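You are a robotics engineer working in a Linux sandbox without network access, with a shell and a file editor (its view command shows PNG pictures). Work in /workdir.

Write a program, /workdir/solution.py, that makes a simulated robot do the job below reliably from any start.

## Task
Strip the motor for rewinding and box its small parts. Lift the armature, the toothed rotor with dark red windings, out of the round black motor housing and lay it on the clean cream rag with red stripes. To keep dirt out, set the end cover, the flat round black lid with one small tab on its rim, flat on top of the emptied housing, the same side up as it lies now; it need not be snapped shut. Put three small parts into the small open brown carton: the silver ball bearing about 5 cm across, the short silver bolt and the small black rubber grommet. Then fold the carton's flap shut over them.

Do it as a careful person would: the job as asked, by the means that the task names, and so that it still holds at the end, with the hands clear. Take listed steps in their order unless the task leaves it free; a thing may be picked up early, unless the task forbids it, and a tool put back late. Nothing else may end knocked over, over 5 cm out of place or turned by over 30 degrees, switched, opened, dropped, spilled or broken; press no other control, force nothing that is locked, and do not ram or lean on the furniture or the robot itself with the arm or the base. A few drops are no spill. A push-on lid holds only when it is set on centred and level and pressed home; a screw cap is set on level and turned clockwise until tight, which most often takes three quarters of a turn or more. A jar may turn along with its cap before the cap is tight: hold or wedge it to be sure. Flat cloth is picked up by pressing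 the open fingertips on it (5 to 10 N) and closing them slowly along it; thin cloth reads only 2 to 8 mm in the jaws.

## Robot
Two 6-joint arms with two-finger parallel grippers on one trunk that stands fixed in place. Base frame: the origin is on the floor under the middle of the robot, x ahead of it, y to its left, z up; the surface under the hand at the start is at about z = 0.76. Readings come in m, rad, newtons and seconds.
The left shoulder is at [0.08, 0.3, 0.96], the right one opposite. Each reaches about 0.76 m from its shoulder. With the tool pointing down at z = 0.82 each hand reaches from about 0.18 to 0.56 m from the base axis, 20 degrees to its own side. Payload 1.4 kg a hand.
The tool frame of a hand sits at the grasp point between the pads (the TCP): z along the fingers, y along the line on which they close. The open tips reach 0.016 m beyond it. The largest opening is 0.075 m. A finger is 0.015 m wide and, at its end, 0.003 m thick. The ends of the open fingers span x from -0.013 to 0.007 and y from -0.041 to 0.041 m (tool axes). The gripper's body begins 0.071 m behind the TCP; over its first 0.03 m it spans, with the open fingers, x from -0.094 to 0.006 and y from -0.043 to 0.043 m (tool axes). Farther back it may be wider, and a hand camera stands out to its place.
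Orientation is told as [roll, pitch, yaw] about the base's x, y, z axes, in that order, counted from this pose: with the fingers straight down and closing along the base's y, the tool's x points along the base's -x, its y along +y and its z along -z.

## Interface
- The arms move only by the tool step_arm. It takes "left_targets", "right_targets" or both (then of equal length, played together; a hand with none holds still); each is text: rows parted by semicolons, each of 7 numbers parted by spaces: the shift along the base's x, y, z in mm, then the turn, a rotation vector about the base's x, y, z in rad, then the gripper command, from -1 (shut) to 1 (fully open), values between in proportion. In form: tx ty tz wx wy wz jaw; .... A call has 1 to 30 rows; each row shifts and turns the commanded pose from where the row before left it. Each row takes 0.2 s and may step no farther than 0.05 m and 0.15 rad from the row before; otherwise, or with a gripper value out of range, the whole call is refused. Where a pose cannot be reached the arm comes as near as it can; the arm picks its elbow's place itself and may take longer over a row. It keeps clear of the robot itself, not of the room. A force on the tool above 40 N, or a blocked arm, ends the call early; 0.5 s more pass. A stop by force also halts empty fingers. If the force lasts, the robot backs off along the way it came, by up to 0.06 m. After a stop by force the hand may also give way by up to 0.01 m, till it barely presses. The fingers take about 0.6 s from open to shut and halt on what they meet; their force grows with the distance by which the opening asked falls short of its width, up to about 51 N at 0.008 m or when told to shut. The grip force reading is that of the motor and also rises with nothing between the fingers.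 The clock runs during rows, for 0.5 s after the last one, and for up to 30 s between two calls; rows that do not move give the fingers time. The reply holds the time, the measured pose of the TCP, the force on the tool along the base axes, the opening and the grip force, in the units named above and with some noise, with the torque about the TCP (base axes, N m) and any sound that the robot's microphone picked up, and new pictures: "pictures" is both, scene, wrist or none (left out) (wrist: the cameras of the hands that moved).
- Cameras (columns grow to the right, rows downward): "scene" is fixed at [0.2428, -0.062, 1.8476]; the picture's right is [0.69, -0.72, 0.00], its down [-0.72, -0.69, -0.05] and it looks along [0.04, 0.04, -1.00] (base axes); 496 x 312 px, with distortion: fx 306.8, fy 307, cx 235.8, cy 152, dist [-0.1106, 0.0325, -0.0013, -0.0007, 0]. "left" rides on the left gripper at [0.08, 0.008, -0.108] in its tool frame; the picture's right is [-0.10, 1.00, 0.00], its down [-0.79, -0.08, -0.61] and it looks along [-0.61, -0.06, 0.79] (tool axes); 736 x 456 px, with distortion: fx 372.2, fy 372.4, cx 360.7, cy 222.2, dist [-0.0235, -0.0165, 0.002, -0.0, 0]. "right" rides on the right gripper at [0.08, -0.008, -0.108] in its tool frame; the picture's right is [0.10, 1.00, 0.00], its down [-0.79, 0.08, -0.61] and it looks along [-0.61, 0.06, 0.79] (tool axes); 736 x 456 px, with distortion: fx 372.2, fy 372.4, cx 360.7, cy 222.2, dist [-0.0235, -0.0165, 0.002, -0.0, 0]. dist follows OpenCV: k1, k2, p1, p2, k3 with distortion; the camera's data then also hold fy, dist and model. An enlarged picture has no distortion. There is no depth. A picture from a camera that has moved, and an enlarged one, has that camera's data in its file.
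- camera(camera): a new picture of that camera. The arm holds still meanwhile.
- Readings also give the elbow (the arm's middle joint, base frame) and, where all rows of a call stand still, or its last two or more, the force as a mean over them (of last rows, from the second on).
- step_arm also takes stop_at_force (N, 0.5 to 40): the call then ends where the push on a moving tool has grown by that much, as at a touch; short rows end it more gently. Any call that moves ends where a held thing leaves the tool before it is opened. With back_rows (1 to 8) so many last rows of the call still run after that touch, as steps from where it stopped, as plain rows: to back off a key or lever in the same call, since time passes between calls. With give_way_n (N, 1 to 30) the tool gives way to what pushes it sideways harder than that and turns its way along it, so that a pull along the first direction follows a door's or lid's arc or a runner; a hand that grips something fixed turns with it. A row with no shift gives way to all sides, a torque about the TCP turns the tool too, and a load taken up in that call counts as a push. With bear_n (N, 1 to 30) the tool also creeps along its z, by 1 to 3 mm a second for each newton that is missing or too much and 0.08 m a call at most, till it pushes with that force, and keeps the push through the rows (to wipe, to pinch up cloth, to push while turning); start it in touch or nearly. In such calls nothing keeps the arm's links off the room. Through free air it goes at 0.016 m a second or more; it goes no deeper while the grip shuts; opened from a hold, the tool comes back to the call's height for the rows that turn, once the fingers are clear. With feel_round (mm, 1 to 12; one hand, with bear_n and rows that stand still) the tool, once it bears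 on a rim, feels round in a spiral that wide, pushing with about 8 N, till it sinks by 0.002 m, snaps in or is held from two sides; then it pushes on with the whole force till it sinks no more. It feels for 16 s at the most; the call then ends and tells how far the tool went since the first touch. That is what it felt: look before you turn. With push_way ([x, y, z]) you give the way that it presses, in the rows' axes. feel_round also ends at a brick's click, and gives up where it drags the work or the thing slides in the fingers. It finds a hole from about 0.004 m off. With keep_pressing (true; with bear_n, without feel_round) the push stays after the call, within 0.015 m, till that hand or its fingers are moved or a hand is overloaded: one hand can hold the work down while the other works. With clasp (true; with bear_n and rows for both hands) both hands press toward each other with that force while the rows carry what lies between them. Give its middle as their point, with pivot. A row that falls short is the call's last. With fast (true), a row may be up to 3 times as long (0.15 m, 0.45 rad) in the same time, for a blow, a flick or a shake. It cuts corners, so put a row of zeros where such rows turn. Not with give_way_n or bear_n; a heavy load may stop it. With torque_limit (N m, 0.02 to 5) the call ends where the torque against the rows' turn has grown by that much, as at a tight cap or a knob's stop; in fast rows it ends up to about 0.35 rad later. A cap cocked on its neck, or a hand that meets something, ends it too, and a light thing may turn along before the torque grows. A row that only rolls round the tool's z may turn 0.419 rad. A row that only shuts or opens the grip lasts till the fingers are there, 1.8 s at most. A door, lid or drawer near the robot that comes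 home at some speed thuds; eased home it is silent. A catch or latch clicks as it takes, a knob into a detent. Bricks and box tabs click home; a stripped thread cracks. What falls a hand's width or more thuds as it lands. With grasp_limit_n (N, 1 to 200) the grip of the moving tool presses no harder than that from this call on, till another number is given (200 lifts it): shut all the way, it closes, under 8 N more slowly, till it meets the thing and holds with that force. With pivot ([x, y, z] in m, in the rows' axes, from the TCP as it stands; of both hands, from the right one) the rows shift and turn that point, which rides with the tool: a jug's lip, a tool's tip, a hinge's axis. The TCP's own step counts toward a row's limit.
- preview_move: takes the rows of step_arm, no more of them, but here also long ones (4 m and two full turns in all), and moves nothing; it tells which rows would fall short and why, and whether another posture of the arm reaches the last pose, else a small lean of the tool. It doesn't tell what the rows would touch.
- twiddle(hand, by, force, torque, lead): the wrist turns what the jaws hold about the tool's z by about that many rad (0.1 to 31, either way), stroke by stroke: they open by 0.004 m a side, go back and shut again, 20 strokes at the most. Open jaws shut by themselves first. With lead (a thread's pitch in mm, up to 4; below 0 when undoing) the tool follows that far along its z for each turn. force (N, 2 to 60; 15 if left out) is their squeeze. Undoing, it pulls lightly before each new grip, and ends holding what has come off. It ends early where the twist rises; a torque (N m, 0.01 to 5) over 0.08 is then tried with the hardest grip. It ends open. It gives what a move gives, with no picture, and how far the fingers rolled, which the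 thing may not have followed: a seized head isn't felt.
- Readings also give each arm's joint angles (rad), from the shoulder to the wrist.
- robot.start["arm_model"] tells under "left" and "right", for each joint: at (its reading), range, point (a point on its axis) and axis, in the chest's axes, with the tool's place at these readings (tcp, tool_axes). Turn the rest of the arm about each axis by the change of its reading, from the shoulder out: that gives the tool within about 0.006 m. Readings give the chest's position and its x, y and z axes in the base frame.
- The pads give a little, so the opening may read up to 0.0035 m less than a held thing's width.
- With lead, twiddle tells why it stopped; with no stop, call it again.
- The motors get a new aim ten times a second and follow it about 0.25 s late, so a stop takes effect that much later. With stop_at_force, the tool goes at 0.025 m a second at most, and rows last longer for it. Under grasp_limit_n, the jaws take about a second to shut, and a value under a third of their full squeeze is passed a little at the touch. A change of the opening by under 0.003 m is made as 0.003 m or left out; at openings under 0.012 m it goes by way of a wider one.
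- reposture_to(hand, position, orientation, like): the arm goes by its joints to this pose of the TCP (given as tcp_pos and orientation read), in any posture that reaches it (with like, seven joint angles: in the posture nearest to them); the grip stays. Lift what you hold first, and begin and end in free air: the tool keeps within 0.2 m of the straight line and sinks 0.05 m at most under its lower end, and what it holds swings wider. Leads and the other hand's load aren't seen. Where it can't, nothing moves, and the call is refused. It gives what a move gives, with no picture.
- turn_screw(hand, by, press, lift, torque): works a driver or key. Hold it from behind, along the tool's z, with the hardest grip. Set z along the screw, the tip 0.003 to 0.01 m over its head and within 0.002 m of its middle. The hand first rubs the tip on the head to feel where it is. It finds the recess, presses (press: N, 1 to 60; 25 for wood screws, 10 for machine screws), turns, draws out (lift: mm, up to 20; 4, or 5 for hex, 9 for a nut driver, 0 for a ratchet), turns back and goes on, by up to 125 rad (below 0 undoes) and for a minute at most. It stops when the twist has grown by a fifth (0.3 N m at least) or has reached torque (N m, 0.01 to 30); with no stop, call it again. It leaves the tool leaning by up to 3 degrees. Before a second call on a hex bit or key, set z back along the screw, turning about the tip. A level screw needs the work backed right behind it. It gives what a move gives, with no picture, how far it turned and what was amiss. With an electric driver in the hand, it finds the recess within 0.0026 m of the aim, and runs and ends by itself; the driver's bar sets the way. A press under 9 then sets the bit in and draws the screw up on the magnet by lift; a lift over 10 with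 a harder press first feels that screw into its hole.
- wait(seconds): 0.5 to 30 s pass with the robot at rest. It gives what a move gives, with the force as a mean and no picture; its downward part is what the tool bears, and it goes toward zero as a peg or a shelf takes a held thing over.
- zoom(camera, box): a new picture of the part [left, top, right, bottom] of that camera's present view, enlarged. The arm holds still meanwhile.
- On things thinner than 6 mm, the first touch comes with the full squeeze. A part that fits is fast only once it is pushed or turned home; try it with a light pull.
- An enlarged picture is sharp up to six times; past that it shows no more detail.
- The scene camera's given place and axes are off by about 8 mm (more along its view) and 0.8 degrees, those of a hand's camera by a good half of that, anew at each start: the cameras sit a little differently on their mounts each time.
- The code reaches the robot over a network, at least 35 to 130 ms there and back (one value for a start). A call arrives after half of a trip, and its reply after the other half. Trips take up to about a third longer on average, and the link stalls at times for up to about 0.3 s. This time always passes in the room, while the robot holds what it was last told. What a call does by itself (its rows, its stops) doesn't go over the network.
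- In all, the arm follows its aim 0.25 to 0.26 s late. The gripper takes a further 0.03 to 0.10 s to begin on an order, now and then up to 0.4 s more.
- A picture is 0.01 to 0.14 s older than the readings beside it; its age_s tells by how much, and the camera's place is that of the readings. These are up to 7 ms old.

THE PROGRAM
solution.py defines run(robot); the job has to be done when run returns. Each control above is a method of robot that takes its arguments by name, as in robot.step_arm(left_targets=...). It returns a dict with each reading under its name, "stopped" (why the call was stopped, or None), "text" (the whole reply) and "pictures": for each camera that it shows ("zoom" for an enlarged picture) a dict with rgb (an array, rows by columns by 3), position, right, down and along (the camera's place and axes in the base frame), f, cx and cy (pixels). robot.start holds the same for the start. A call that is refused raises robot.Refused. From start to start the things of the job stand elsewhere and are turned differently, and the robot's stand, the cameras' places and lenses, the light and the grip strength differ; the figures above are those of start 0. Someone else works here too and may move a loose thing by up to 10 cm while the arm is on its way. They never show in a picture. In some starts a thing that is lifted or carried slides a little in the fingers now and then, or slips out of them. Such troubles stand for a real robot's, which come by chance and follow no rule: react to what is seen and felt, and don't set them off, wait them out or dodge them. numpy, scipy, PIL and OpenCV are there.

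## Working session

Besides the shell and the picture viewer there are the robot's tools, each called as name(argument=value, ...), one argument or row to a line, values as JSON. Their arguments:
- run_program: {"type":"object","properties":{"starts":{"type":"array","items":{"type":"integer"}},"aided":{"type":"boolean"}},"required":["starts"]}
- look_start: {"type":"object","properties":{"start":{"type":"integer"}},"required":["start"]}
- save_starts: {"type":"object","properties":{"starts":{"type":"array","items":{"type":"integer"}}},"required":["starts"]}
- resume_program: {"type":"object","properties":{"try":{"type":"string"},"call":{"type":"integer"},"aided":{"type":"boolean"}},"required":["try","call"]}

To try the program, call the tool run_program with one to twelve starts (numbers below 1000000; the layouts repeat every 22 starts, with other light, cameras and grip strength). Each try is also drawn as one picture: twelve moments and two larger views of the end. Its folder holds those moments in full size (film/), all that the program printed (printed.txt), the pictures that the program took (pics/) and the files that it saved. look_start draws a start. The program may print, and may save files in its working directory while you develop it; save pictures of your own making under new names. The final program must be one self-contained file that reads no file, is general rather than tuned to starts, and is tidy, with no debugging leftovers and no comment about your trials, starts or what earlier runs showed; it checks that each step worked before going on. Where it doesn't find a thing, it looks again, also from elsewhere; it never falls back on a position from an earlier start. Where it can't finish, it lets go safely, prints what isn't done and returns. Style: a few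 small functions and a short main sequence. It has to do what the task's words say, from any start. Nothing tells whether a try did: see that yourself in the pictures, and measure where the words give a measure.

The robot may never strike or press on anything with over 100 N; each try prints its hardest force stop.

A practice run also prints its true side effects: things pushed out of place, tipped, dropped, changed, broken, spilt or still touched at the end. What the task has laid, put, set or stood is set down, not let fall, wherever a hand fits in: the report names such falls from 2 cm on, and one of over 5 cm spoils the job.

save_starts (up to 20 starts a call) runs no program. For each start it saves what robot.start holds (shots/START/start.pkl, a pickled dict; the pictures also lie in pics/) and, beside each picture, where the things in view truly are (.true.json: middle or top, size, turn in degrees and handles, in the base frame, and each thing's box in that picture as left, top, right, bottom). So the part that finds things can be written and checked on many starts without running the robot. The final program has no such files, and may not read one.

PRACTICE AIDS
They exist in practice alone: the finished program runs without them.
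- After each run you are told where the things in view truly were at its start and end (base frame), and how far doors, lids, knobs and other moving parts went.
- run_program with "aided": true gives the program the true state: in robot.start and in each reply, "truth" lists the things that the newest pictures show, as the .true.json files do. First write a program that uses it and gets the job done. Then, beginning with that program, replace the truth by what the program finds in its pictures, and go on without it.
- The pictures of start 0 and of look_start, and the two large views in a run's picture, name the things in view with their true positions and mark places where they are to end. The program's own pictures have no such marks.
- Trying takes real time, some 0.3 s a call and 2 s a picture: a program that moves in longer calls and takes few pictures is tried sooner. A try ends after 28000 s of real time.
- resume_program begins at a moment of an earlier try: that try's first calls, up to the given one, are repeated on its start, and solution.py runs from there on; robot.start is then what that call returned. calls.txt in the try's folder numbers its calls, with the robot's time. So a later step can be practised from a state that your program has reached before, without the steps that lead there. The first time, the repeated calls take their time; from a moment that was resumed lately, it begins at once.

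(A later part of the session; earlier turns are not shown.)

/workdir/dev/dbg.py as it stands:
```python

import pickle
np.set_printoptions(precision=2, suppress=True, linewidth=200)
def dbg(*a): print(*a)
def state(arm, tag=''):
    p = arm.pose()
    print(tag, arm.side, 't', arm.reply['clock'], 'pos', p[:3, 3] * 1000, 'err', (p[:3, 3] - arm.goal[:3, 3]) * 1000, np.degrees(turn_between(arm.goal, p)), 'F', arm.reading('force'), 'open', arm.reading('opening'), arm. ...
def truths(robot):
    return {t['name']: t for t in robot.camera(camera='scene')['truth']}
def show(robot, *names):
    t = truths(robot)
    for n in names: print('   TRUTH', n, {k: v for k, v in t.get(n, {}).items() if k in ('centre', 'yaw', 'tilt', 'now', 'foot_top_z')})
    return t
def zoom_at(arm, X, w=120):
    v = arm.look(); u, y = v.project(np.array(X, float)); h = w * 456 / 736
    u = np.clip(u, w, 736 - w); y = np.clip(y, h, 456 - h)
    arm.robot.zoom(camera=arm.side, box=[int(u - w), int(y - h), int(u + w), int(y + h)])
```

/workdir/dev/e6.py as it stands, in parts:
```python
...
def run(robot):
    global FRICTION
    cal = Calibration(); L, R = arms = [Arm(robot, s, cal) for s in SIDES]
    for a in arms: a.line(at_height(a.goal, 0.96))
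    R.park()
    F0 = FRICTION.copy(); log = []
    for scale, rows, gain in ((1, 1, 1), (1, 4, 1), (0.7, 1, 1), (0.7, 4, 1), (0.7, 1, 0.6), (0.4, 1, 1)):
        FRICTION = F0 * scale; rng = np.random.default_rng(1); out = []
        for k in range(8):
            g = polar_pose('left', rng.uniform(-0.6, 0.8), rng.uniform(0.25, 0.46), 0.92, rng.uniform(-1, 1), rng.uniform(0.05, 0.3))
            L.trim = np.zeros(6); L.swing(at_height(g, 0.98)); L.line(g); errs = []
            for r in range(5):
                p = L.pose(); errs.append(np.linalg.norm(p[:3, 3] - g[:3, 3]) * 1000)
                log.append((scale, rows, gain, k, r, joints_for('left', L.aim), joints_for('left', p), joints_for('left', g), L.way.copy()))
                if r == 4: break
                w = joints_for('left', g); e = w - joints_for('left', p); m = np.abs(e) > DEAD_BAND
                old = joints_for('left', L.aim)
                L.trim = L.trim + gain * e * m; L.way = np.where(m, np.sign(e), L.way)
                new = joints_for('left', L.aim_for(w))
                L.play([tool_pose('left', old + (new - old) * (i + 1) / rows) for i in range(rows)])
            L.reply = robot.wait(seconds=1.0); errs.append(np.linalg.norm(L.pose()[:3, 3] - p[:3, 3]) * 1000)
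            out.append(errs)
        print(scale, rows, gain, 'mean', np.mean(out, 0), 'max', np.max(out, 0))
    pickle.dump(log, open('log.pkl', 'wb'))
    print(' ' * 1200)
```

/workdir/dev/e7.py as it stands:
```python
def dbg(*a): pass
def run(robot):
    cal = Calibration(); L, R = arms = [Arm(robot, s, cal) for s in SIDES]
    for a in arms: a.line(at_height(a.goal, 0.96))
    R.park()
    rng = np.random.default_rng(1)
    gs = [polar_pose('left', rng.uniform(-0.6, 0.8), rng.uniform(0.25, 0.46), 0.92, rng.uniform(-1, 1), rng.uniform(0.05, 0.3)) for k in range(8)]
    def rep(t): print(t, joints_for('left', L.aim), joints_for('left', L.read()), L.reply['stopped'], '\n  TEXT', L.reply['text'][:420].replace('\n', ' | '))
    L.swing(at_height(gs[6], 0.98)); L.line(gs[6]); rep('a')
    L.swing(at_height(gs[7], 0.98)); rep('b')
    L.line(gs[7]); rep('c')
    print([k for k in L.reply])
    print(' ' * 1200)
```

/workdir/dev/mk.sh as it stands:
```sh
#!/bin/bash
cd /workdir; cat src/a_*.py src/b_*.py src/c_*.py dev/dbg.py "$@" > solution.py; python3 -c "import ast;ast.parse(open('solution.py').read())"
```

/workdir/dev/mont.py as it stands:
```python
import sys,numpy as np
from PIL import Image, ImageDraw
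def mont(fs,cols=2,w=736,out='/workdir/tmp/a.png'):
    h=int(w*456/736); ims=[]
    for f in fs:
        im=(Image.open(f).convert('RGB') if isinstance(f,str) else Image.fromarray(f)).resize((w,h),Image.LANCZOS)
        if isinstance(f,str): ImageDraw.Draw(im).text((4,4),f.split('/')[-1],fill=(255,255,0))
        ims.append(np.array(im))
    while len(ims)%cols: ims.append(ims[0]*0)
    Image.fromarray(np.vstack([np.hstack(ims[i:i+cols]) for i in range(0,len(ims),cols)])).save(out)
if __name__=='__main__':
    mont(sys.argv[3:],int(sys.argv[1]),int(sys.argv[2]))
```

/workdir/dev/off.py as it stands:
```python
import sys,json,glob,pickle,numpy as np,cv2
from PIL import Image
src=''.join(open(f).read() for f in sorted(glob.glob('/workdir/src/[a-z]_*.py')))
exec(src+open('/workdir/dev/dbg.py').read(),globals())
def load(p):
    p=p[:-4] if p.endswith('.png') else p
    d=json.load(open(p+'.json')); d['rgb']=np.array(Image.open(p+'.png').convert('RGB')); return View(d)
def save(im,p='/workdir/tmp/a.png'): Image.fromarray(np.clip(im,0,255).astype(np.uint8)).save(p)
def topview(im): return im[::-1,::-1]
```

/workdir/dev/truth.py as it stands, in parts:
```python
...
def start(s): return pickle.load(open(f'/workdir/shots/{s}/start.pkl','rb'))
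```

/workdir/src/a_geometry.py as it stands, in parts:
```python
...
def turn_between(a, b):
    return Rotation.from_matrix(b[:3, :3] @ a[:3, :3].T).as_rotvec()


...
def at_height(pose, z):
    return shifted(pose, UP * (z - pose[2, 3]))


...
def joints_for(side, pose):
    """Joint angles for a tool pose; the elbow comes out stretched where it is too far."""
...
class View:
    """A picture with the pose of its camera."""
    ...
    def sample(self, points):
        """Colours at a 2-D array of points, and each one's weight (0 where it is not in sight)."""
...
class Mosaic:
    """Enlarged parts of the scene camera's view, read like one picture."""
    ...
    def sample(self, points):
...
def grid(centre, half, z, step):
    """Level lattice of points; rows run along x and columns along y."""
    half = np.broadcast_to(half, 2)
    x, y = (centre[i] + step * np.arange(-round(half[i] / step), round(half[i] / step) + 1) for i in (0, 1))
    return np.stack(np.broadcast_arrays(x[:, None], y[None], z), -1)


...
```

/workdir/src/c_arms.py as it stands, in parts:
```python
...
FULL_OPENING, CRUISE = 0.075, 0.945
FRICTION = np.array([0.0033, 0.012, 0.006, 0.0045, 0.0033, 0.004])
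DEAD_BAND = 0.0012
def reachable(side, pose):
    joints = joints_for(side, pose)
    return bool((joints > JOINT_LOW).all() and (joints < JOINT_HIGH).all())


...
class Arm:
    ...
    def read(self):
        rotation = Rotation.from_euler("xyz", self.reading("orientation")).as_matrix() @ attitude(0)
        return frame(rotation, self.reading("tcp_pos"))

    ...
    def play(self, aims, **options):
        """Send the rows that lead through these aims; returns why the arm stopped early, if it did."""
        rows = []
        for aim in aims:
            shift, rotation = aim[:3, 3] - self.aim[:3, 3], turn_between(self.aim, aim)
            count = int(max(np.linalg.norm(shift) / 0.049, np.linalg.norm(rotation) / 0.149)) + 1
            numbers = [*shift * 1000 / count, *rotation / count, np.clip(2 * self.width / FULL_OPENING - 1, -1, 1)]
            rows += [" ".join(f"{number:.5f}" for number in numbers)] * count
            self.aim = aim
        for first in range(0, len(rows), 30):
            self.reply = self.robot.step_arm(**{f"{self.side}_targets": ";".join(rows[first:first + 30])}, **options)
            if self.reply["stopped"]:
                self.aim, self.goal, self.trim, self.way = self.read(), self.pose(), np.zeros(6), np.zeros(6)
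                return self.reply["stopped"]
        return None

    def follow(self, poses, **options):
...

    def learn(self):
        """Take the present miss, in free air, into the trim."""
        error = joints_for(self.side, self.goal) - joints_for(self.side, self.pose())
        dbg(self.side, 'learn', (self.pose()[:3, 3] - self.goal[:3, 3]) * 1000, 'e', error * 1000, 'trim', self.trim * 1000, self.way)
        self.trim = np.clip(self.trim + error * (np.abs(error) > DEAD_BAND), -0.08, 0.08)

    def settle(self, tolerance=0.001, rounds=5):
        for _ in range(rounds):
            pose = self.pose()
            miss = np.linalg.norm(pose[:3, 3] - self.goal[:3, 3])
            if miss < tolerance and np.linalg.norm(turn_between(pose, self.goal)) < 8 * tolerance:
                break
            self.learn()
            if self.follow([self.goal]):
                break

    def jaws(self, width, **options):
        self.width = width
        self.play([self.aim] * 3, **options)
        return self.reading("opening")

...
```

```bash
cd /workdir; cat runs/013_start1/printed.txt | cut -c1-700 | head -12; python3 -c "
import pickle;s=pickle.load(open('shots/0/start.pkl','rb'))
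for j in s['arm_model']['left']['joints']: print(j)" 2>&1 | cut -c1-200
```

```text
a [ 0.75  0.6   1.3   1.14  0.01 -0.08] [ 0.75  0.58  1.3   1.14  0.01 -0.08] None 
  TEXT clock: 12.0 | left_tcp_pos: [0.3542, 0.5737, 0.9195] | left_orientation: [0.002, -0.122, 0.829] | left_force: [-0.5, 1.7, 2.6] | left_moment: [-0.06, 0.04, -0.06] | left_opening: 0.0749 | left_grip_force: 0.0 | left_joint angles: [-0.752, 0.579, 0.0, 1.3, 1.14, 1.583, 0.077] | left_elbow: [0.18, 0.413, 1.1811] | right_tcp_pos: [0.109, -0.5967, 0.9811] | right_orientation: [-0.005, -0.101, -1.41] | right_force: [1.0, -3.3, 2.0] | right_momen
b [-0.38  1.02  0.25  1.78 -0.   -0.03] [-0.04  0.88  0.62  1.54 -0.   -0.04] None 
  TEXT clock: 15.0 | left_tcp_pos: [0.5019, 0.2821, 0.9607] | left_orientation: [-0.005, -0.092, 0.005] | left_force: [0.0, -0.1, -0.1] | left_moment: [-0.09, 0.01, 0.0] | left_opening: 0.0749 | left_grip_force: 0.1 | left_joint angles: [0.035, 0.876, 0.0, 0.632, 1.541, 1.569, 0.042] | left_elbow: [0.2831, 0.292, 1.1289] | left hand out of reach, approached as far as the arm can: row 12 (row 12: joint 4 at its end (1 is at the shoulder); sho
c [-0.38  0.91  0.72  1.42  0.01 -0.03] [-0.05  0.9   0.85  1.31  0.01 -0.05] None 
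  TEXT clock: 16.9 | left_tcp_pos: [0.5136, 0.2777, 0.8956] | left_orientation: [0.005, -0.08, 0.002] | left_force: [4.8, 0.5, 1.7] | left_moment: [-0.03, 0.04, -0.05] | left_opening: 0.0749 | left_grip_force: 0.0 | left_joint angles: [0.047, 0.902, 0.0, 0.85, 1.311, 1.58, 0.049] | left_elbow: [0.287, 0.2891, 1.1241] | right_tcp_pos: [0.1089, -0.5966, 0.9811] | right_orientation: [-0.005, -0.101, -1.41] | right_force: [1.3, -2.9, 1.0] | right_mome
['stopped', 'text', 'clock', 'left_tcp_pos', 'left_orientation', 'left_force', 'left_moment', 'left_opening', 'left_grip_force', 'left_joint angles', 'left_elbow', 'right_tcp_pos', 'right_orientation', 'right_force', 'right_moment', 'right_opening', 'right_grip_force', 'right_joint angles', 'right_elbow', "left joints allow a turn about the tool's z of", 'chest position', 'chest axes', 'truth', 'pictures']
                                                                                                                                                                                                                                                                                                                                                                                                                                                                                                                                                                                                                                                                                                                            
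Traceback (most recent call last):
  File "<string>", line 3, in <module>
    for j in s['arm_model']['left']['joints']: print(j)
             ~~~~~~~~~~~~~~~~~~~~~~^^^^^^^^^^
KeyError: 'joints'
```

```bash
cd /workdir; cat > dev/e7b.py <<'EOF'
EOF
sed -i "s/L.reply\['text'\]\[:420\].replace('\\\\n', ' | ')/[l for l in L.reply['text'].split('\\\\n') if not l.startswith(('left_', 'right_', 'chest', 'truth'))]/" dev/e7.py; grep -n "def rep" dev/e7.py; dev/mk.sh dev/e7.py; python3 -c "
import pickle;s=pickle.load(open('shots/0/start.pkl','rb'))
print(s['arm_model']['left'])" 2>&1 | cut -c1-1400
```

```text
8:    def rep(t): print(t, joints_for('left', L.aim), joints_for('left', L.read()), L.reply['stopped'], '\n  TEXT', [l for l in L.reply['text'].split('\n') if not l.startswith(('left_', 'right_', 'chest', 'truth'))])
{'at': [-0.00489, 0.46496, 0.0, 1.62543, 1.04859, 1.56329, -0.00524], 'range': [[-2.58309, 3.01942], [-1.53589, 2.05949], [0.0, 0.0], [0.03491, 3.05433], [-1.53589, 1.53589], [0.03491, 3.10669], [-2.05949, 2.05949]], 'point': [[0.06, 0.3, -0.0409], [0.08, 0.3001, 0.0], [0.08, 0.3001, 0.0], [0.1984, 0.3006, 0.236], [0.4408, 0.3018, 0.1664], [0.4805, 0.302, 0.0925], [0.4411, 0.3016, 0.0571]], 'axis': [[0.0, 0.0, -1.0], [-0.0048, 1.0, 0.0], [0.0, 0.0, 0.0], [-0.0048, 1.0, 0.0], [-0.0048, 1.0, 0.0], [1.0, 0.0048, 0.0027], [-0.0027, 0.0076, 1.0]], 'slides': [False, False, False, False, False, False, False], 'tcp': [0.3975, 0.3006, -0.074], 'tool_axes': [[-1.0, 0.0003, -0.0027], [0.0004, 1.0, -0.0076], [0.0027, -0.0076, -1.0]]}
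```

resume_program(
  try="runs/013_start1",
  call=0,
)

```text
refused: call: 1 to 7 in that try
```

resume_program(
  try="runs/013_start1",
  call=1,
)

```text
start 1: the program ran to its end; ended at 18 s after 7 calls; force stops 0; side effects: none; picture: runs/014_start1/film.png
truly, at the start (base frame, m): motor armature middle [0.48, 0.18, 0.797], turned -90.0 degrees; clean cream rag middle [0.423, 0.388, 0.761], its own corners [[0.316, 0.485, 0.761], [0.325, 0.288, 0.761], [0.523, 0.295, 0.762], [0.515, 0.492, 0.761]], 100% lying open; motor end cover middle [0.521, 0.0, 0.774], turned -90.0 degrees; motor housing middle [0.48, 0.174, 0.783], turned -90.0 degrees; old bearing middle [0.321, 0.185, 0.767], turned -121.0 degrees; small open carton middle [0.324, -0.103, 0.817], turned 101.0 degrees; rubber grommet middle [0.395, 0.009, 0.771], turned -77.0 degrees; short bolt middle [0.394, 0.071, 0.764], turned 155.0 degrees; carton flap middle [0.258, -0.116, 0.881], turned to 11.7 degrees (shut 180.0, open 0.0); compressor shaft middle [0.654, 0.297, 0.904], turned to -0.0 degrees (shut 0.0, open 360.0); air-con compressor middle [0.672, 0.295, 0.833], turned -90.0 degrees; small pry bar middle [0.725, 0.241, 0.767], turned 4.0 degrees; small spanner middle [0.76, 0.188, 0.765], turned -30.0 degrees; grey screwdriver middle [0.698, 0.011, 0.776], turned -13.0 degrees; small hex key middle [0.765, 0.165, 0.766], turned -92.0 degrees; extension bar middle [0.698, 0.051, 0.768], turned -22.0 degrees
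truly, at the end (base frame, m): motor armature middle [0.48, 0.18, 0.797], turned -90.0 degrees; clean cream rag middle [0.423, 0.388, 0.761], its own corners [[0.316, 0.485, 0.761], [0.325, 0.288, 0.761], [0.523, 0.295, 0.762], [0.515, 0.492, 0.761]], 100% lying open; motor end cover middle [0.521, 0.0, 0.774], turned -90.0 degrees; motor housing middle [0.48, 0.174, 0.783], turned -90.0 degrees; old bearing middle [0.321, 0.185, 0.767], turned -121.0 degrees; small open carton middle [0.324, -0.103, 0.817], turned 101.0 degrees; rubber grommet middle [0.395, 0.009, 0.771], turned -77.0 degrees; short bolt middle [0.394, 0.071, 0.764], turned 155.0 degrees; carton flap middle [0.258, -0.116, 0.881], turned to 11.7 degrees (shut 180.0, open 0.0); air-con compressor middle [0.672, 0.295, 0.833], turned -90.0 degrees; small pry bar middle [0.725, 0.241, 0.767], turned 4.0 degrees; small spanner middle [0.76, 0.188, 0.765], turned -30.0 degrees; small hex key middle [0.765, 0.165, 0.766], turned -92.0 degrees; medium hex key middle [0.729, 0.101, 0.766], turned -160.0 degrees; chrome wrench socket middle [0.813, 0.231, 0.772], turned -5.0 degrees; extension bar middle [0.698, 0.051, 0.768], turned -22.0 degrees
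truly, parts that move: carton flap turns from 180 (shut) to 0 (open) degrees: 11.7 at the start, 11.7 to 11.7 on the way, 11.7 at the end; compressor shaft turns from 0 (shut) to 360 (open) degrees: -0 at the start, -0 to -0 on the way, -0 at the end; vice jaw slides from 0 (shut) to 80 (open) mm: -0 at the start, -0 to -0 on the way, -0 at the end
a [ 0.75  0.6   1.3   1.14  0.01 -0.07] [ 0.75  0.56  1.31  1.13  0.01 -0.08] None 
  TEXT ['clock: 12.8', "left joints allow a turn about the tool's z of: [2.094, -1.92]"]
b [-0.38  1.02  0.25  1.78 -0.   -0.03] [ 0.01  0.87  0.63  1.53  0.   -0.05] None 
  TEXT ['clock: 15.7', 'left hand out of reach, approached as far as the arm can: row 11 (row 11: joint 4 at its end (1 is at the shoulder); short by 0.012 m and 0.035 rad)', "left joints allow a turn about the tool's z of: [2.094, -2.094]"]
c [-0.38  0.91  0.72  1.42  0.01 -0.03] [ 0.    0.89  0.84  1.31  0.01 -0.05] None 
  TEXT ['clock: 17.5', "left joints allow a turn about the tool's z of: [2.094, -1.92]"]
['stopped', 'text', 'clock', 'left_tcp_pos', 'left_orientation', 'left_force', 'left_moment', 'left_opening', 'left_grip_force', 'left_joint angles', 'left_elbow', 'right_tcp_pos', 'right_orientation', 'right_force', 'right_moment', 'right_opening', 'right_grip_force', 'right_joint angles', 'right_elbow', "left joints allow a turn about the tool's z of", 'chest position', 'chest axes', 'pictures']
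```

```bash
cd /workdir; ls -t runs | head -2; cat runs/$(ls -t runs | head -1)/printed.txt | cut -c1-900 | head -7
```

```text
014_start1
013_start1
a [ 0.75  0.6   1.3   1.14  0.01 -0.07] [ 0.75  0.56  1.31  1.13  0.01 -0.08] None 
  TEXT ['clock: 12.8', "left joints allow a turn about the tool's z of: [2.094, -1.92]"]
b [-0.38  1.02  0.25  1.78 -0.   -0.03] [ 0.01  0.87  0.63  1.53  0.   -0.05] None 
  TEXT ['clock: 15.7', 'left hand out of reach, approached as far as the arm can: row 11 (row 11: joint 4 at its end (1 is at the shoulder); short by 0.012 m and 0.035 rad)', "left joints allow a turn about the tool's z of: [2.094, -2.094]"]
c [-0.38  0.91  0.72  1.42  0.01 -0.03] [ 0.    0.89  0.84  1.31  0.01 -0.05] None 
  TEXT ['clock: 17.5', "left joints allow a turn about the tool's z of: [2.094, -1.92]"]
['stopped', 'text', 'clock', 'left_tcp_pos', 'left_orientation', 'left_force', 'left_moment', 'left_opening', 'left_grip_force', 'left_joint angles', 'left_elbow', 'right_tcp_pos', 'right_orientation', 'right_force', 'right_moment', 'right_opening', 'right_grip_force', 'right_joint angles', 'right_elbow', "left joints allow a turn about the tool's z of", 'chest position', 'chest axes', 'pictures']
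```

```bash
cd /workdir; python3 - <<'EOF'
s=open('src/c_arms.py').read()
s=s.replace('''            if self.reply["stopped"]:
''','''            if self.reply["stopped"] or "out of reach" in self.reply["text"]:
''').replace('''                return self.reply["stopped"]
''','''                return self.reply["stopped"] or "out of reach"
''')
open('src/c_arms.py','w').write(s)
s=open('dev/e6.py').read()
s=s.replace("rng.uniform(0.25, 0.46), 0.92, rng.uniform(-1, 1), rng.uniform(0.05, 0.3))","rng.uniform(0.25, 0.44), 0.92, rng.uniform(-0.8, 0.8), rng.uniform(0.2, 0.35))\n            assert reachable('left', at_height(g, 0.97))").replace('0.98','0.97')
s=s.replace("((1, 1, 1), (1, 4, 1), (0.7, 1, 1), (0.7, 4, 1), (0.7, 1, 0.6), (0.4, 1, 1))","((1, 4, 1), (1, 4, 0.5), (0.7, 1, 1), (0.7, 4, 1), (0.7, 1, 0.6), (0.4, 1, 1), (0.4, 1, 0.7))")
open('dev/e6.py','w').write(s)
EOF
dev/mk.sh dev/e6.py
```

```text
(no output)
```

run_program(
  starts=[1,2],
  aided=true,
)

```text
start 1: the program ran to its end; ended at 576 s after 395 calls; force stops 0; side effects: none; picture: runs/015_start1/film.png
truly, at the start (base frame, m): motor armature middle [0.48, 0.18, 0.797], turned -90.0 degrees; clean cream rag middle [0.423, 0.388, 0.761], its own corners [[0.316, 0.485, 0.761], [0.325, 0.288, 0.761], [0.523, 0.295, 0.762], [0.515, 0.492, 0.761]], 100% lying open; motor end cover middle [0.521, 0.0, 0.774], turned -90.0 degrees; motor housing middle [0.48, 0.174, 0.783], turned -90.0 degrees; old bearing middle [0.321, 0.185, 0.767], turned -121.0 degrees; small open carton middle [0.324, -0.103, 0.817], turned 101.0 degrees; rubber grommet middle [0.395, 0.009, 0.771], turned -77.0 degrees; short bolt middle [0.394, 0.071, 0.764], turned 155.0 degrees; carton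 flap middle [0.258, -0.116, 0.881], turned to 11.7 degrees (shut 180.0, open 0.0); compressor shaft middle [0.654, 0.297, 0.904], turned to -0.0 degrees (shut 0.0, open 360.0); air-con compressor middle [0.672, 0.295, 0.833], turned -90.0 degrees; small pry bar middle [0.725, 0.241, 0.767], turned 4.0 degrees; small spanner middle [0.76, 0.188, 0.765], turned -30.0 degrees; grey screwdriver middle [0.698, 0.011, 0.776], turned -13.0 degrees; small hex key middle [0.765, 0.165, 0.766], turned -92.0 degrees; extension bar middle [0.698, 0.051, 0.768], turned -22.0 degrees
truly, at the end (base frame, m): motor armature middle [0.48, 0.18, 0.797], turned -90.0 degrees; clean cream rag middle [0.423, 0.388, 0.761], its own corners [[0.316, 0.485, 0.761], [0.325, 0.288, 0.761], [0.523, 0.295, 0.762], [0.515, 0.492, 0.761]], 100% lying open; motor end cover middle [0.521, 0.0, 0.774], turned -90.0 degrees; motor housing middle [0.48, 0.174, 0.783], turned -90.0 degrees; old bearing middle [0.321, 0.185, 0.767], turned -121.0 degrees; small open carton middle [0.324, -0.103, 0.817], turned 101.0 degrees; rubber grommet middle [0.395, 0.009, 0.771], turned -77.0 degrees; short bolt middle [0.394, 0.071, 0.764], turned 155.0 degrees; carton flap middle [0.258, -0.116, 0.881], turned to 11.7 degrees (shut 180.0, open 0.0); air-con compressor middle [0.672, 0.295, 0.833], turned -90.0 degrees; grey screwdriver middle [0.698, 0.011, 0.776], turned -13.0 degrees; extension bar middle [0.698, 0.051, 0.768], turned -22.0 degrees; small pry bar middle [0.725, 0.241, 0.767], turned 4.0 degrees; medium hex key middle [0.729, 0.101, 0.766], turned -160.0 degrees; small hex key middle [0.765, 0.165, 0.766], turned -92.0 degrees; small spanner middle [0.76, 0.188, 0.765], turned -30.0 degrees
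truly, parts that move: carton flap turns from 180 (shut) to 0 (open) degrees: 11.7 at the start, 11.7 to 11.7 on the way, 11.7 at the end; compressor shaft turns from 0 (shut) to 360 (open) degrees: -0 at the start, -0 to -0 on the way, -0 at the end; vice jaw slides from 0 (shut) to 80 (open) mm: -0 at the start, -0 to -0 on the way, -0 at the end
1 4 1 mean [1.85 2.21 2.4  3.08 3.58 0.13] max [2.92 3.84 4.1  6.21 7.42 0.22]
1 4 0.5 mean [1.37 1.53 2.   1.97 1.57 0.21] max [2.62 2.28 3.56 2.6  2.69 0.71]
0.7 1 1 mean [2.48 1.84 1.11 1.52 1.27 0.28] max [4.05 4.25 2.63 2.94 1.78 1.58]
0.7 4 1 mean [2.99 1.64 1.16 1.81 1.48 0.24] max [3.99 3.75 2.78 4.12 2.84 0.95]
0.7 1 0.6 mean [3.14 1.2  1.14 1.16 1.33 0.41] max [6.05 1.63 2.57 1.61 1.98 0.64]
0.4 1 1 mean [5.55 2.27 1.77 1.64 1.43 0.18] max [7.44 5.35 4.99 3.68 3.72 0.59]
0.4 1 0.7 mean [4.79 1.47 0.94 0.88 0.92 0.11] max [6.71 2.13 2.55 2.57 1.67 0.17]

start 2: the program ran to its end; ended at 543 s after 395 calls; force stops 0; side effects: none; picture: runs/015_start2/film.png
truly, at the start (base frame, m): motor armature middle [0.48, 0.23, 0.797], turned -90.0 degrees; clean cream rag middle [0.423, 0.438, 0.761], its own corners [[0.316, 0.535, 0.761], [0.325, 0.338, 0.761], [0.523, 0.345, 0.762], [0.515, 0.542, 0.761]], 100% lying open; motor end cover middle [0.461, 0.004, 0.774], turned 180.0 degrees; motor housing middle [0.48, 0.224, 0.783], turned -90.0 degrees; old bearing middle [0.333, 0.287, 0.767], turned 124.0 degrees; small open carton middle [0.402, -0.218, 0.817], turned 5.0 degrees; rubber grommet middle [0.38, 0.01, 0.771], turned -144.0 degrees; carton flap middle [0.396, -0.151, 0.881], turned to 11.7 degrees (shut 180.0, open 0.0); compressor shaft middle [0.654, 0.347, 0.904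], turned to -0.0 degrees (shut 0.0, open 360.0); air-con compressor middle [0.672, 0.345, 0.833], turned -90.0 degrees; small pry bar middle [0.725, 0.291, 0.767], turned 4.0 degrees; grey screwdriver middle [0.698, 0.061, 0.776], turned -13.0 degrees; extension bar middle [0.698, 0.101, 0.768], turned -22.0 degrees; small spanner middle [0.76, 0.238, 0.765], turned -30.0 degrees; small hex key middle [0.765, 0.215, 0.766], turned -92.0 degrees; medium hex key middle [0.729, 0.151, 0.766], turned -160.0 degrees
truly, at the end (base frame, m): motor armature middle [0.48, 0.23, 0.797], turned -90.0 degrees; clean cream rag middle [0.423, 0.438, 0.761], its own corners [[0.316, 0.535, 0.761], [0.325, 0.338, 0.761], [0.523, 0.345, 0.762], [0.515, 0.542, 0.761]], 100% lying open; motor end cover middle [0.461, 0.004, 0.774], turned 180.0 degrees; motor housing middle [0.48, 0.224, 0.783], turned -90.0 degrees; old bearing middle [0.333, 0.287, 0.767], turned 124.0 degrees; small open carton middle [0.402, -0.218, 0.817], turned 5.0 degrees; rubber grommet middle [0.38, 0.01, 0.771], turned -144.0 degrees; carton flap middle [0.396, -0.151, 0.881], turned to 11.7 degrees (shut 180.0, open 0.0); grey screwdriver middle [0.698, 0.061, 0.776], turned -13.0 degrees; extension bar middle [0.698, 0.101, 0.768], turned -22.0 degrees; compressor shaft middle [0.654, 0.347, 0.904], turned to -0.0 degrees (shut 0.0, open 360.0); air-con compressor middle [0.672, 0.345, 0.833], turned -90.0 degrees; medium hex key middle [0.729, 0.151, 0.766], turned -160.0 degrees; small pry bar middle [0.725, 0.291, 0.767], turned 4.0 degrees; small hex key middle [0.765, 0.215, 0.766], turned -92.0 degrees; small spanner middle [0.76, 0.238, 0.765], turned -30.0 degrees
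truly, parts that move: carton flap turns from 180 (shut) to 0 (open) degrees: 11.7 at the start, 11.7 to 11.7 on the way, 11.7 at the end; compressor shaft turns from 0 (shut) to 360 (open) degrees: -0 at the start, -0 to -0 on the way, -0 at the end; vice jaw slides from 0 (shut) to 80 (open) mm: -0 at the start, -0 to -0 on the way, -0 at the end
1 4 1 mean [1.18 1.46 1.48 1.2  1.51 0.1 ] max [1.94 2.32 2.33 2.06 2.63 0.3 ]
1 4 0.5 mean [1.31 1.41 1.63 1.32 1.19 0.13] max [2.91 2.07 2.51 2.65 1.86 0.41]
0.7 1 1 mean [3.74 1.34 1.47 1.36 1.4  0.2 ] max [5.35 2.67 2.58 2.49 2.15 0.46]
0.7 4 1 mean [4.06 1.18 1.05 1.12 0.82 0.24] max [5.39 1.91 2.01 2.32 1.39 0.54]
0.7 1 0.6 mean [4.14 1.98 0.92 0.7  0.87 0.1 ] max [4.99 3.29 1.23 0.95 1.71 0.42]
0.4 1 1 mean [5.64 1.11 1.48 1.19 0.75 0.12] max [7.51 1.81 2.9  2.88 1.87 0.22]
0.4 1 0.7 mean [6.1  1.5  0.88 0.89 1.21 0.11] max [8.31 2.49 1.41 1.45 2.12 0.22]
```

```bash
cd /workdir; python3 - <<'EOF'
s=open('dev/e6.py').read()
s=s.replace("((1, 4, 1), (1, 4, 0.5), (0.7, 1, 1), (0.7, 4, 1), (0.7, 1, 0.6), (0.4, 1, 1), (0.4, 1, 0.7))","((1, 1, 0.7), (0.8, 1, 0.7), (0.6, 1, 0.7), (0.6, 1, 1), (0.3, 1, 0.7), (0.0, 1, 1))")
s=s.replace("FRICTION = F0 * scale; rng","rng")
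s=s.replace("L.trim = L.trim + gain * e * m; L.way = np.where(m, np.sign(e), L.way)","L.trim = L.trim + gain * e * m * (np.sign(e) * L.way >= 0); L.way = np.where(m & (np.sign(e) * L.way < 0), scale * np.sign(e), L.way)")
s=s.replace("range(8)","range(10)")
open('dev/e6.py','w').write(s)
EOF
dev/mk.sh dev/e6.py
```

```text
(no output)
```

run_program(
  starts=[1,5],
  aided=true,
)

```text
start 1: the program ran to its end; ended at 561 s after 423 calls; force stops 0; side effects: none; picture: runs/016_start1/film.png
truly, at the start (base frame, m): motor armature middle [0.48, 0.18, 0.797], turned -90.0 degrees; clean cream rag middle [0.423, 0.388, 0.761], its own corners [[0.316, 0.485, 0.761], [0.325, 0.288, 0.761], [0.523, 0.295, 0.762], [0.515, 0.492, 0.761]], 100% lying open; motor end cover middle [0.521, 0.0, 0.774], turned -90.0 degrees; motor housing middle [0.48, 0.174, 0.783], turned -90.0 degrees; old bearing middle [0.321, 0.185, 0.767], turned -121.0 degrees; small open carton middle [0.324, -0.103, 0.817], turned 101.0 degrees; rubber grommet middle [0.395, 0.009, 0.771], turned -77.0 degrees; short bolt middle [0.394, 0.071, 0.764], turned 155.0 degrees; carton flap middle [0.258, -0.116, 0.881], turned to 11.7 degrees (shut 180.0, open 0.0); compressor shaft middle [0.654, 0.297, 0.904], turned to -0.0 degrees (shut 0.0, open 360.0); air-con compressor middle [0.672, 0.295, 0.833], turned -90.0 degrees; small pry bar middle [0.725, 0.241, 0.767], turned 4.0 degrees; small spanner middle [0.76, 0.188, 0.765], turned -30.0 degrees; grey screwdriver middle [0.698, 0.011, 0.776], turned -13.0 degrees; small hex key middle [0.765, 0.165, 0.766], turned -92.0 degrees; extension bar middle [0.698, 0.051, 0.768], turned -22.0 degrees
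truly, at the end (base frame, m): motor armature middle [0.48, 0.18, 0.797], turned -90.0 degrees; clean cream rag middle [0.423, 0.388, 0.761], its own corners [[0.316, 0.485, 0.761], [0.325, 0.288, 0.761], [0.523, 0.295, 0.762], [0.515, 0.492, 0.761]], 100% lying open; motor end cover middle [0.521, 0.0, 0.774], turned -90.0 degrees; motor housing middle [0.48, 0.174, 0.783], turned -90.0 degrees; old bearing middle [0.321, 0.185, 0.767], turned -121.0 degrees; small open carton middle [0.324, -0.103, 0.817], turned 101.0 degrees; rubber grommet middle [0.395, 0.009, 0.771], turned -77.0 degrees; short bolt middle [0.394, 0.071, 0.764], turned 155.0 degrees; carton flap middle [0.258, -0.116, 0.881], turned to 11.7 degrees (shut 180.0, open 0.0); compressor shaft middle [0.654, 0.297, 0.904], turned to -0.0 degrees (shut 0.0, open 360.0); grey screwdriver middle [0.698, 0.011, 0.776], turned -13.0 degrees; air-con compressor middle [0.672, 0.295, 0.833], turned -90.0 degrees; extension bar middle [0.698, 0.051, 0.768], turned -22.0 degrees; vice jaw middle [0.43, -0.768, 0.83], slid to -0.0 (shut 0.0, open 0.08); medium hex key middle [0.729, 0.101, 0.766], turned -160.0 degrees; small pry bar middle [0.725, 0.241, 0.767], turned 4.0 degrees
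truly, parts that move: carton flap turns from 180 (shut) to 0 (open) degrees: 11.7 at the start, 11.7 to 11.7 on the way, 11.7 at the end; compressor shaft turns from 0 (shut) to 360 (open) degrees: -0 at the start, -0 to -0 on the way, -0 at the end; vice jaw slides from 0 (shut) to 80 (open) mm: -0 at the start, -0 to -0 on the way, -0 at the end
1 1 0.7 mean [1.39 1.52 1.39 1.53 1.85 0.18] max [2.64 3.83 2.03 3.21 6.   0.75]
0.8 1 0.7 mean [1.57 1.67 1.52 1.27 1.05 0.24] max [3.23 2.66 4.67 2.17 2.21 0.64]
0.6 1 0.7 mean [1.96 1.51 1.54 1.16 0.88 0.19] max [3.5  2.48 2.72 2.31 1.8  0.51]
0.6 1 1 mean [2.74 2.69 1.94 1.22 0.96 0.18] max [4.71 6.25 4.07 2.86 2.12 0.58]
0.3 1 0.7 mean [3.55 2.98 2.63 1.66 1.22 0.13] max [4.72 6.5  4.69 3.59 2.71 0.22]
0.0 1 1 mean [4.07 4.76 4.2  1.84 1.66 0.13] max [5.64 8.43 6.51 3.44 3.16 0.28]

start 5: the program ran to its end; ended at 557 s after 423 calls; force stops 0; side effects: none; picture: runs/016_start5/film.png
truly, at the start (base frame, m): motor armature middle [0.48, 0.23, 0.797], turned -90.0 degrees; clean cream rag middle [0.423, 0.438, 0.761], its own corners [[0.316, 0.535, 0.761], [0.325, 0.338, 0.761], [0.523, 0.345, 0.762], [0.515, 0.542, 0.761]], 100% lying open; motor end cover middle [0.455, 0.065, 0.774], turned -10.0 degrees; motor housing middle [0.48, 0.224, 0.783], turned -90.0 degrees; old bearing middle [0.308, 0.238, 0.767], turned 107.0 degrees; small open carton middle [0.339, -0.125, 0.817], turned -134.0 degrees; rubber grommet middle [0.284, 0.044, 0.771], turned -20.0 degrees; short bolt middle [0.386, 0.262, 0.764], turned 59.0 degrees; carton flap middle [0.387, -0.172, 0.881], turned to 11.7 degrees (shut 180.0, open 0.0); compressor shaft middle [0.654, 0.347, 0.904], turned to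 -0.0 degrees (shut 0.0, open 360.0); compressor pulley seat middle [0.654, 0.347, 0.863], turned to 0.0 degrees (shut 0.0, open 360.0); air-con compressor middle [0.672, 0.345, 0.833], turned -90.0 degrees; small pry bar middle [0.725, 0.291, 0.767], turned 4.0 degrees; grey screwdriver middle [0.698, 0.061, 0.776], turned -13.0 degrees; extension bar middle [0.698, 0.101, 0.768], turned -22.0 degrees; small spanner middle [0.76, 0.238, 0.765], turned -30.0 degrees
truly, at the end (base frame, m): motor armature middle [0.48, 0.23, 0.797], turned -90.0 degrees; clean cream rag middle [0.423, 0.438, 0.761], its own corners [[0.316, 0.535, 0.761], [0.325, 0.338, 0.761], [0.523, 0.345, 0.762], [0.515, 0.542, 0.761]], 100% lying open; motor end cover middle [0.455, 0.065, 0.774], turned -10.0 degrees; motor housing middle [0.48, 0.224, 0.783], turned -90.0 degrees; old bearing middle [0.308, 0.238, 0.767], turned 107.0 degrees; small open carton middle [0.339, -0.125, 0.817], turned -134.0 degrees; rubber grommet middle [0.284, 0.044, 0.771], turned -20.0 degrees; short bolt middle [0.386, 0.262, 0.764], turned 59.0 degrees; carton flap middle [0.387, -0.172, 0.881], turned to 11.7 degrees (shut 180.0, open 0.0); grey screwdriver middle [0.698, 0.061, 0.776], turned -13.0 degrees; extension bar middle [0.698, 0.101, 0.768], turned -22.0 degrees; compressor shaft middle [0.654, 0.347, 0.904], turned to -0.0 degrees (shut 0.0, open 360.0); compressor pulley seat middle [0.654, 0.347, 0.863], turned to 0.0 degrees (shut 0.0, open 360.0); vice jaw middle [0.43, -0.718, 0.83], slid to -0.0 (shut 0.0, open 0.08); air-con compressor middle [0.672, 0.345, 0.833], turned -90.0 degrees; medium hex key middle [0.729, 0.151, 0.766], turned -160.0 degrees
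truly, parts that move: carton flap turns from 180 (shut) to 0 (open) degrees: 11.7 at the start, 11.7 to 11.7 on the way, 11.7 at the end; compressor shaft turns from 0 (shut) to 360 (open) degrees: -0 at the start, -0 to -0 on the way, -0 at the end; compressor pulley seat turns from 0 (shut) to 360 (open) degrees: 0 at the start, 0 to 0 on the way, 0 at the end; vice jaw slides from 0 (shut) to 80 (open) mm: -0 at the start, -0 to -0 on the way, -0 at the end; vice screw bar turns from 0 (shut) to 200 (open) degrees: -0 at the start, -0 to -0 on the way, -0 at the end
1 1 0.7 mean [1.32 1.25 1.08 1.03 1.23 0.19] max [2.81 1.91 2.19 2.04 3.57 0.45]
0.8 1 0.7 mean [1.5  1.42 1.47 0.89 1.16 0.14] max [2.13 2.11 2.02 1.72 2.66 0.24]
0.6 1 0.7 mean [2.39 2.05 1.7  1.8  1.32 0.25] max [3.29 2.96 3.99 2.79 3.43 0.52]
0.6 1 1 mean [3.31 3.34 2.76 1.87 1.49 0.22] max [4.43 5.94 6.35 5.   2.99 0.5 ]
0.3 1 0.7 mean [4.09 3.68 3.41 1.76 1.39 0.13] max [4.99 7.51 7.4  3.94 4.16 0.24]
0.0 1 1 mean [5.04 6.03 4.52 1.53 1.06 0.32] max [ 5.65 13.03  7.9   3.61  2.19  1.69]
```

```bash
cd /workdir; python3 - <<'EOF'
s=open('src/c_arms.py').read()
a=s.index('    def learn'); b=s.index('    def jaws')
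s=s[:a]+'''    def learn(self):
        """Take the present miss, in free air, into the trim; a small overshoot needs none."""
        error = joints_for(self.side, self.goal) - joints_for(self.side, self.pose())
        short = 0.75 * error * (np.abs(error) > DEAD_BAND)
        beyond = error - np.clip(error, -0.005, 0.005)
        self.trim = np.clip(self.trim + np.where(error * self.way >= 0, short, beyond), -0.1, 0.1)

    def miss(self):
        pose = self.pose()
        return max(np.linalg.norm(pose[:3, 3] - self.goal[:3, 3]), np.linalg.norm(turn_between(pose, self.goal)) / 12)

    def settle(self, tolerance=0.0013, rounds=5):
        for _ in range(rounds):
            if self.miss() < tolerance:
                break
            self.learn()
            if self.follow([self.goal]):
                break

'''+s[b:]
s=s.replace("FRICTION = np.array([0.0033, 0.012, 0.006, 0.0045, 0.0033, 0.004])","FRICTION = np.array([0.003, 0.011, 0.005, 0.004, 0.003, 0.0035])")
open('src/c_arms.py','w').write(s)
EOF
cat >> dev/off.py <<'EOF'
def unpack(d):
    v=View.__new__(View); v.__dict__.update(d); v.free=np.ones(v.rgb.shape[:2],np.uint8); return v
def data(run):
    D=pickle.load(open(f'/workdir/runs/{run}/data.pkl','rb'))
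    D['mosaic']=Mosaic([unpack(d) for d in D['mosaic']])
    L=[]
    for n,side,read,d in D['looks']:
        v=unpack(d); v.side,v.read,v.name=side,read,n; L.append(v)
    D['looks']=L
    return D
sys.path.insert(0,'/workdir/dev'); from mont import mont
EOF
cat > tmp/g.py <<'EOF'
exec(open('/workdir/dev/off.py').read())
D=data('011_start1'); print([(v.side,v.name) for v in D['looks']])
mont([v.rgb for v in D['looks']],3,520)
EOF
python3 tmp/g.py
```

```text
[('left', 'clean cream rag'), ('left', 'motor armature'), ('left', 'motor end cover'), ('left', 'old bearing'), ('left', 'short bolt'), ('left', 'rubber grommet'), ('right', 'small open carton'), ('right', 'rubber grommet'), ('right', 'short bolt')]
```

View /workdir/tmp/a.png

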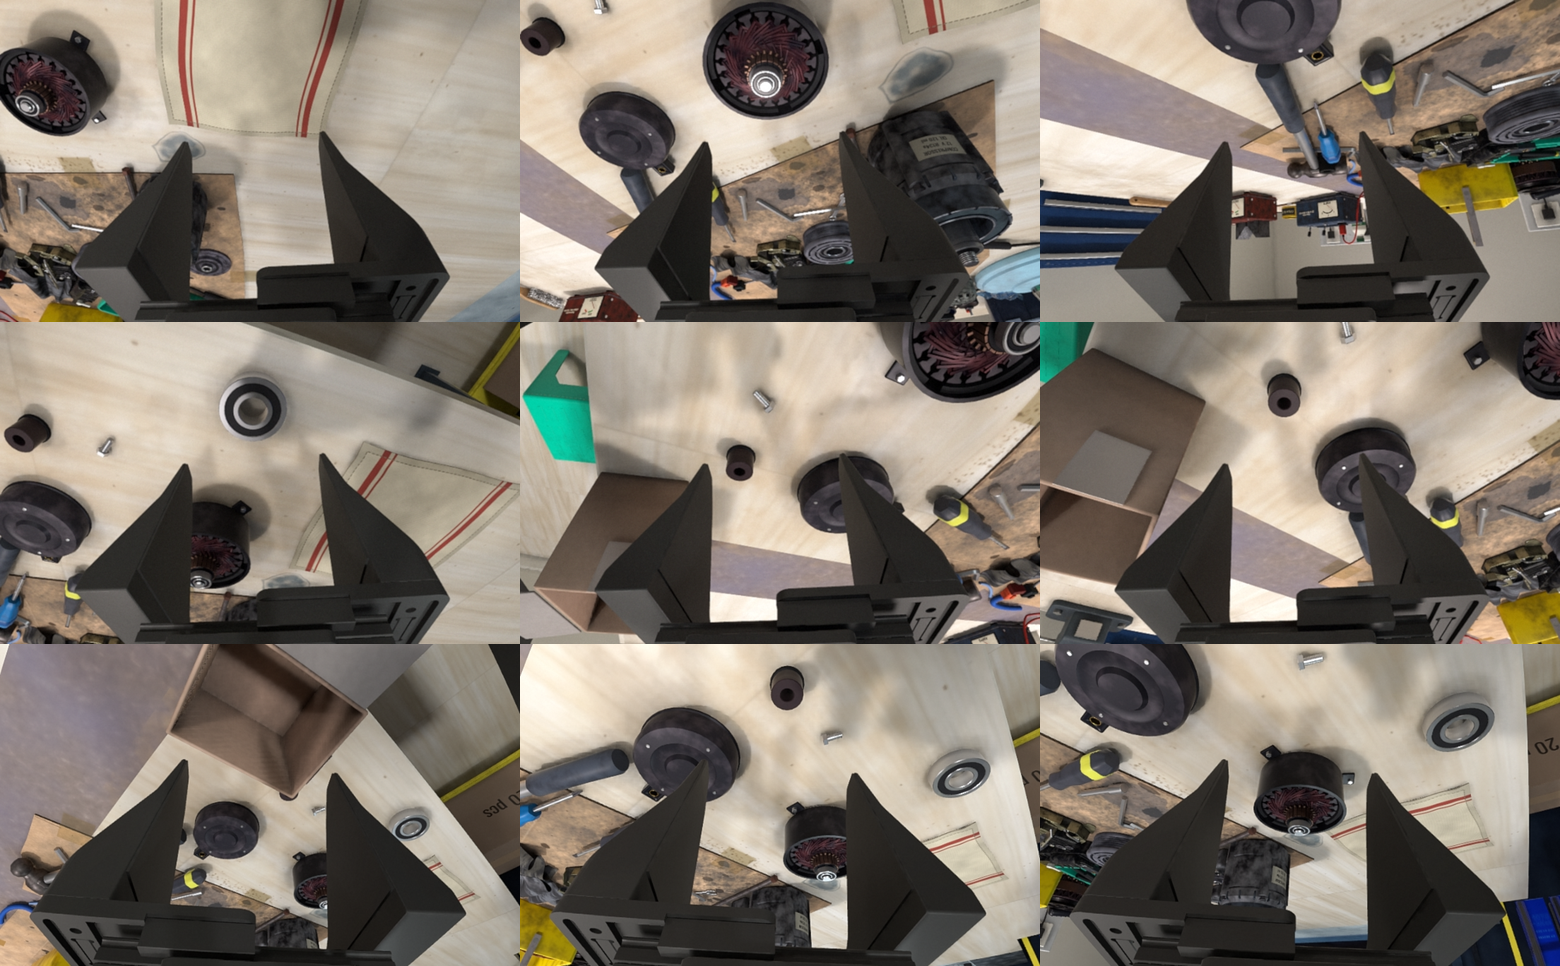

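```bash
cd /workdir; ls runs/009_start0/pics/*zoom.png | sed 's/.*pics.//' | tail -12 | tr '\n' ' '; python3 dev/mont.py 2 736 $(ls runs/009_start0/pics/*zoom.png | tail -11 | sed -n '1p;2p;6p;7p')
```

```text
023_zoom.png 024_zoom.png 025_zoom.png 091_zoom.png 093_zoom.png 104_zoom.png 106_zoom.png 120_zoom.png 133_zoom.png 136_zoom.png 142_zoom.png 158_zoom.png 
```

View /workdir/tmp/a.png

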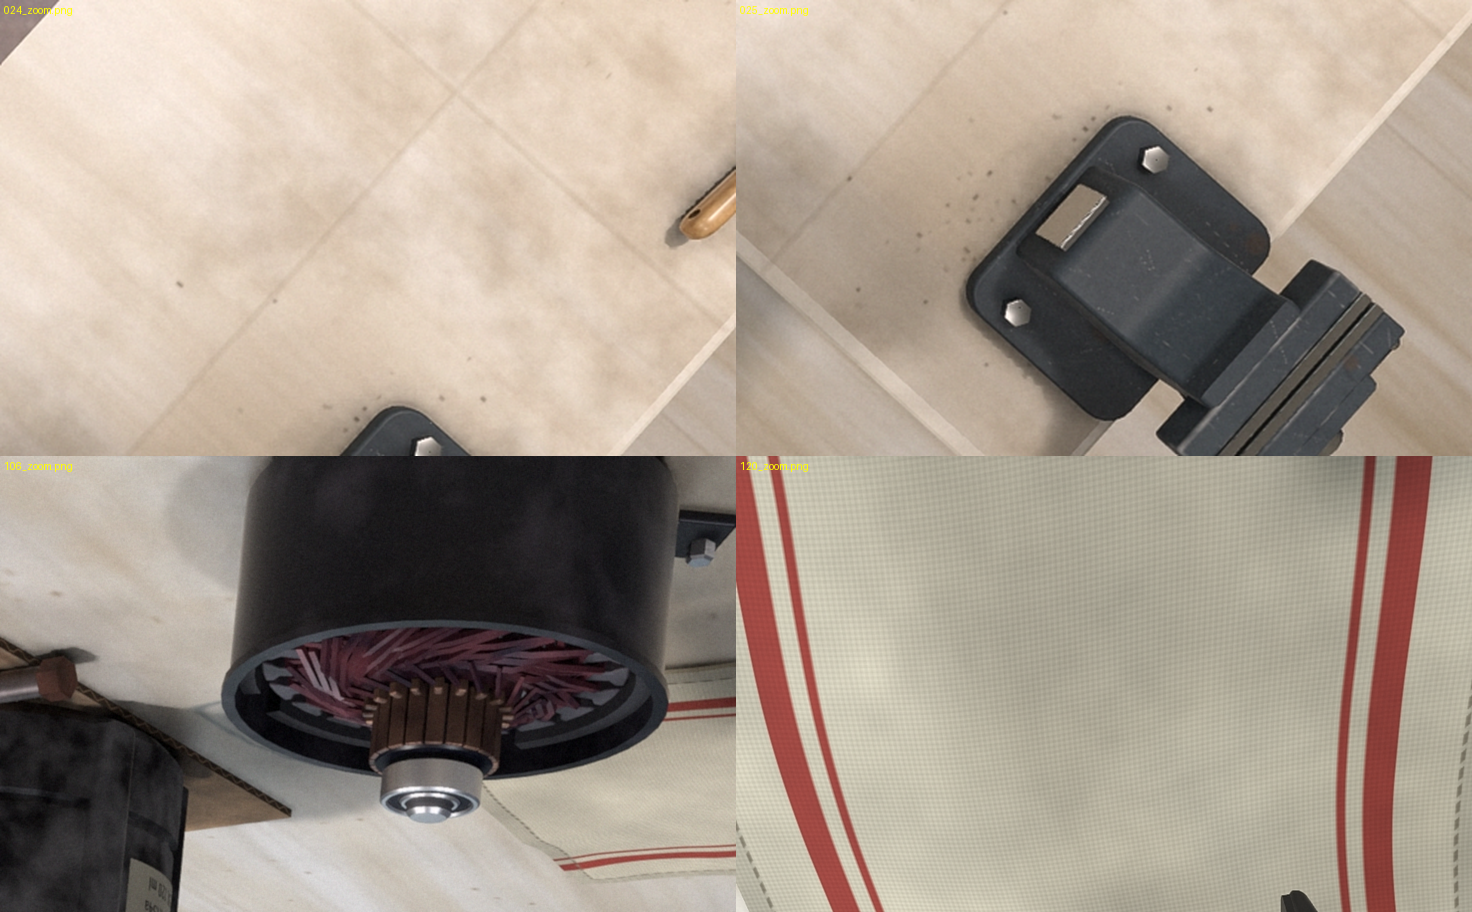

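```bash
cd /workdir; cat > tmp/g.py <<'EOF'
exec(open('/workdir/dev/off.py').read())
rows=[]
for run in ('011_start0','011_start1'):
    D=data(run); T=D['T']; L={(v.side,v.name):v for v in D['looks']}
    for name,z,half in (('motor armature',0.827,0.055),('motor end cover',0.789,0.085)):
        c=np.array(T[name]['centre']); ims=[]
        if 'start0' in run: c=c+[-0.011,-0.007,0]
        for src in (D['mosaic'],L['left',name]):
            im,_=src.sample(grid(c,half,z,half/180)); im=(im/255)**0.6*255
            cv2.drawMarker(im,(180,180),(0,255,0),cv2.MARKER_CROSS,10,1); ims.append(topview(im))
        rows.append(np.hstack(ims))
save(np.vstack([np.hstack(rows[:2]),np.hstack(rows[2:])]))
EOF
python3 tmp/g.py
```

```text
(no output)
```

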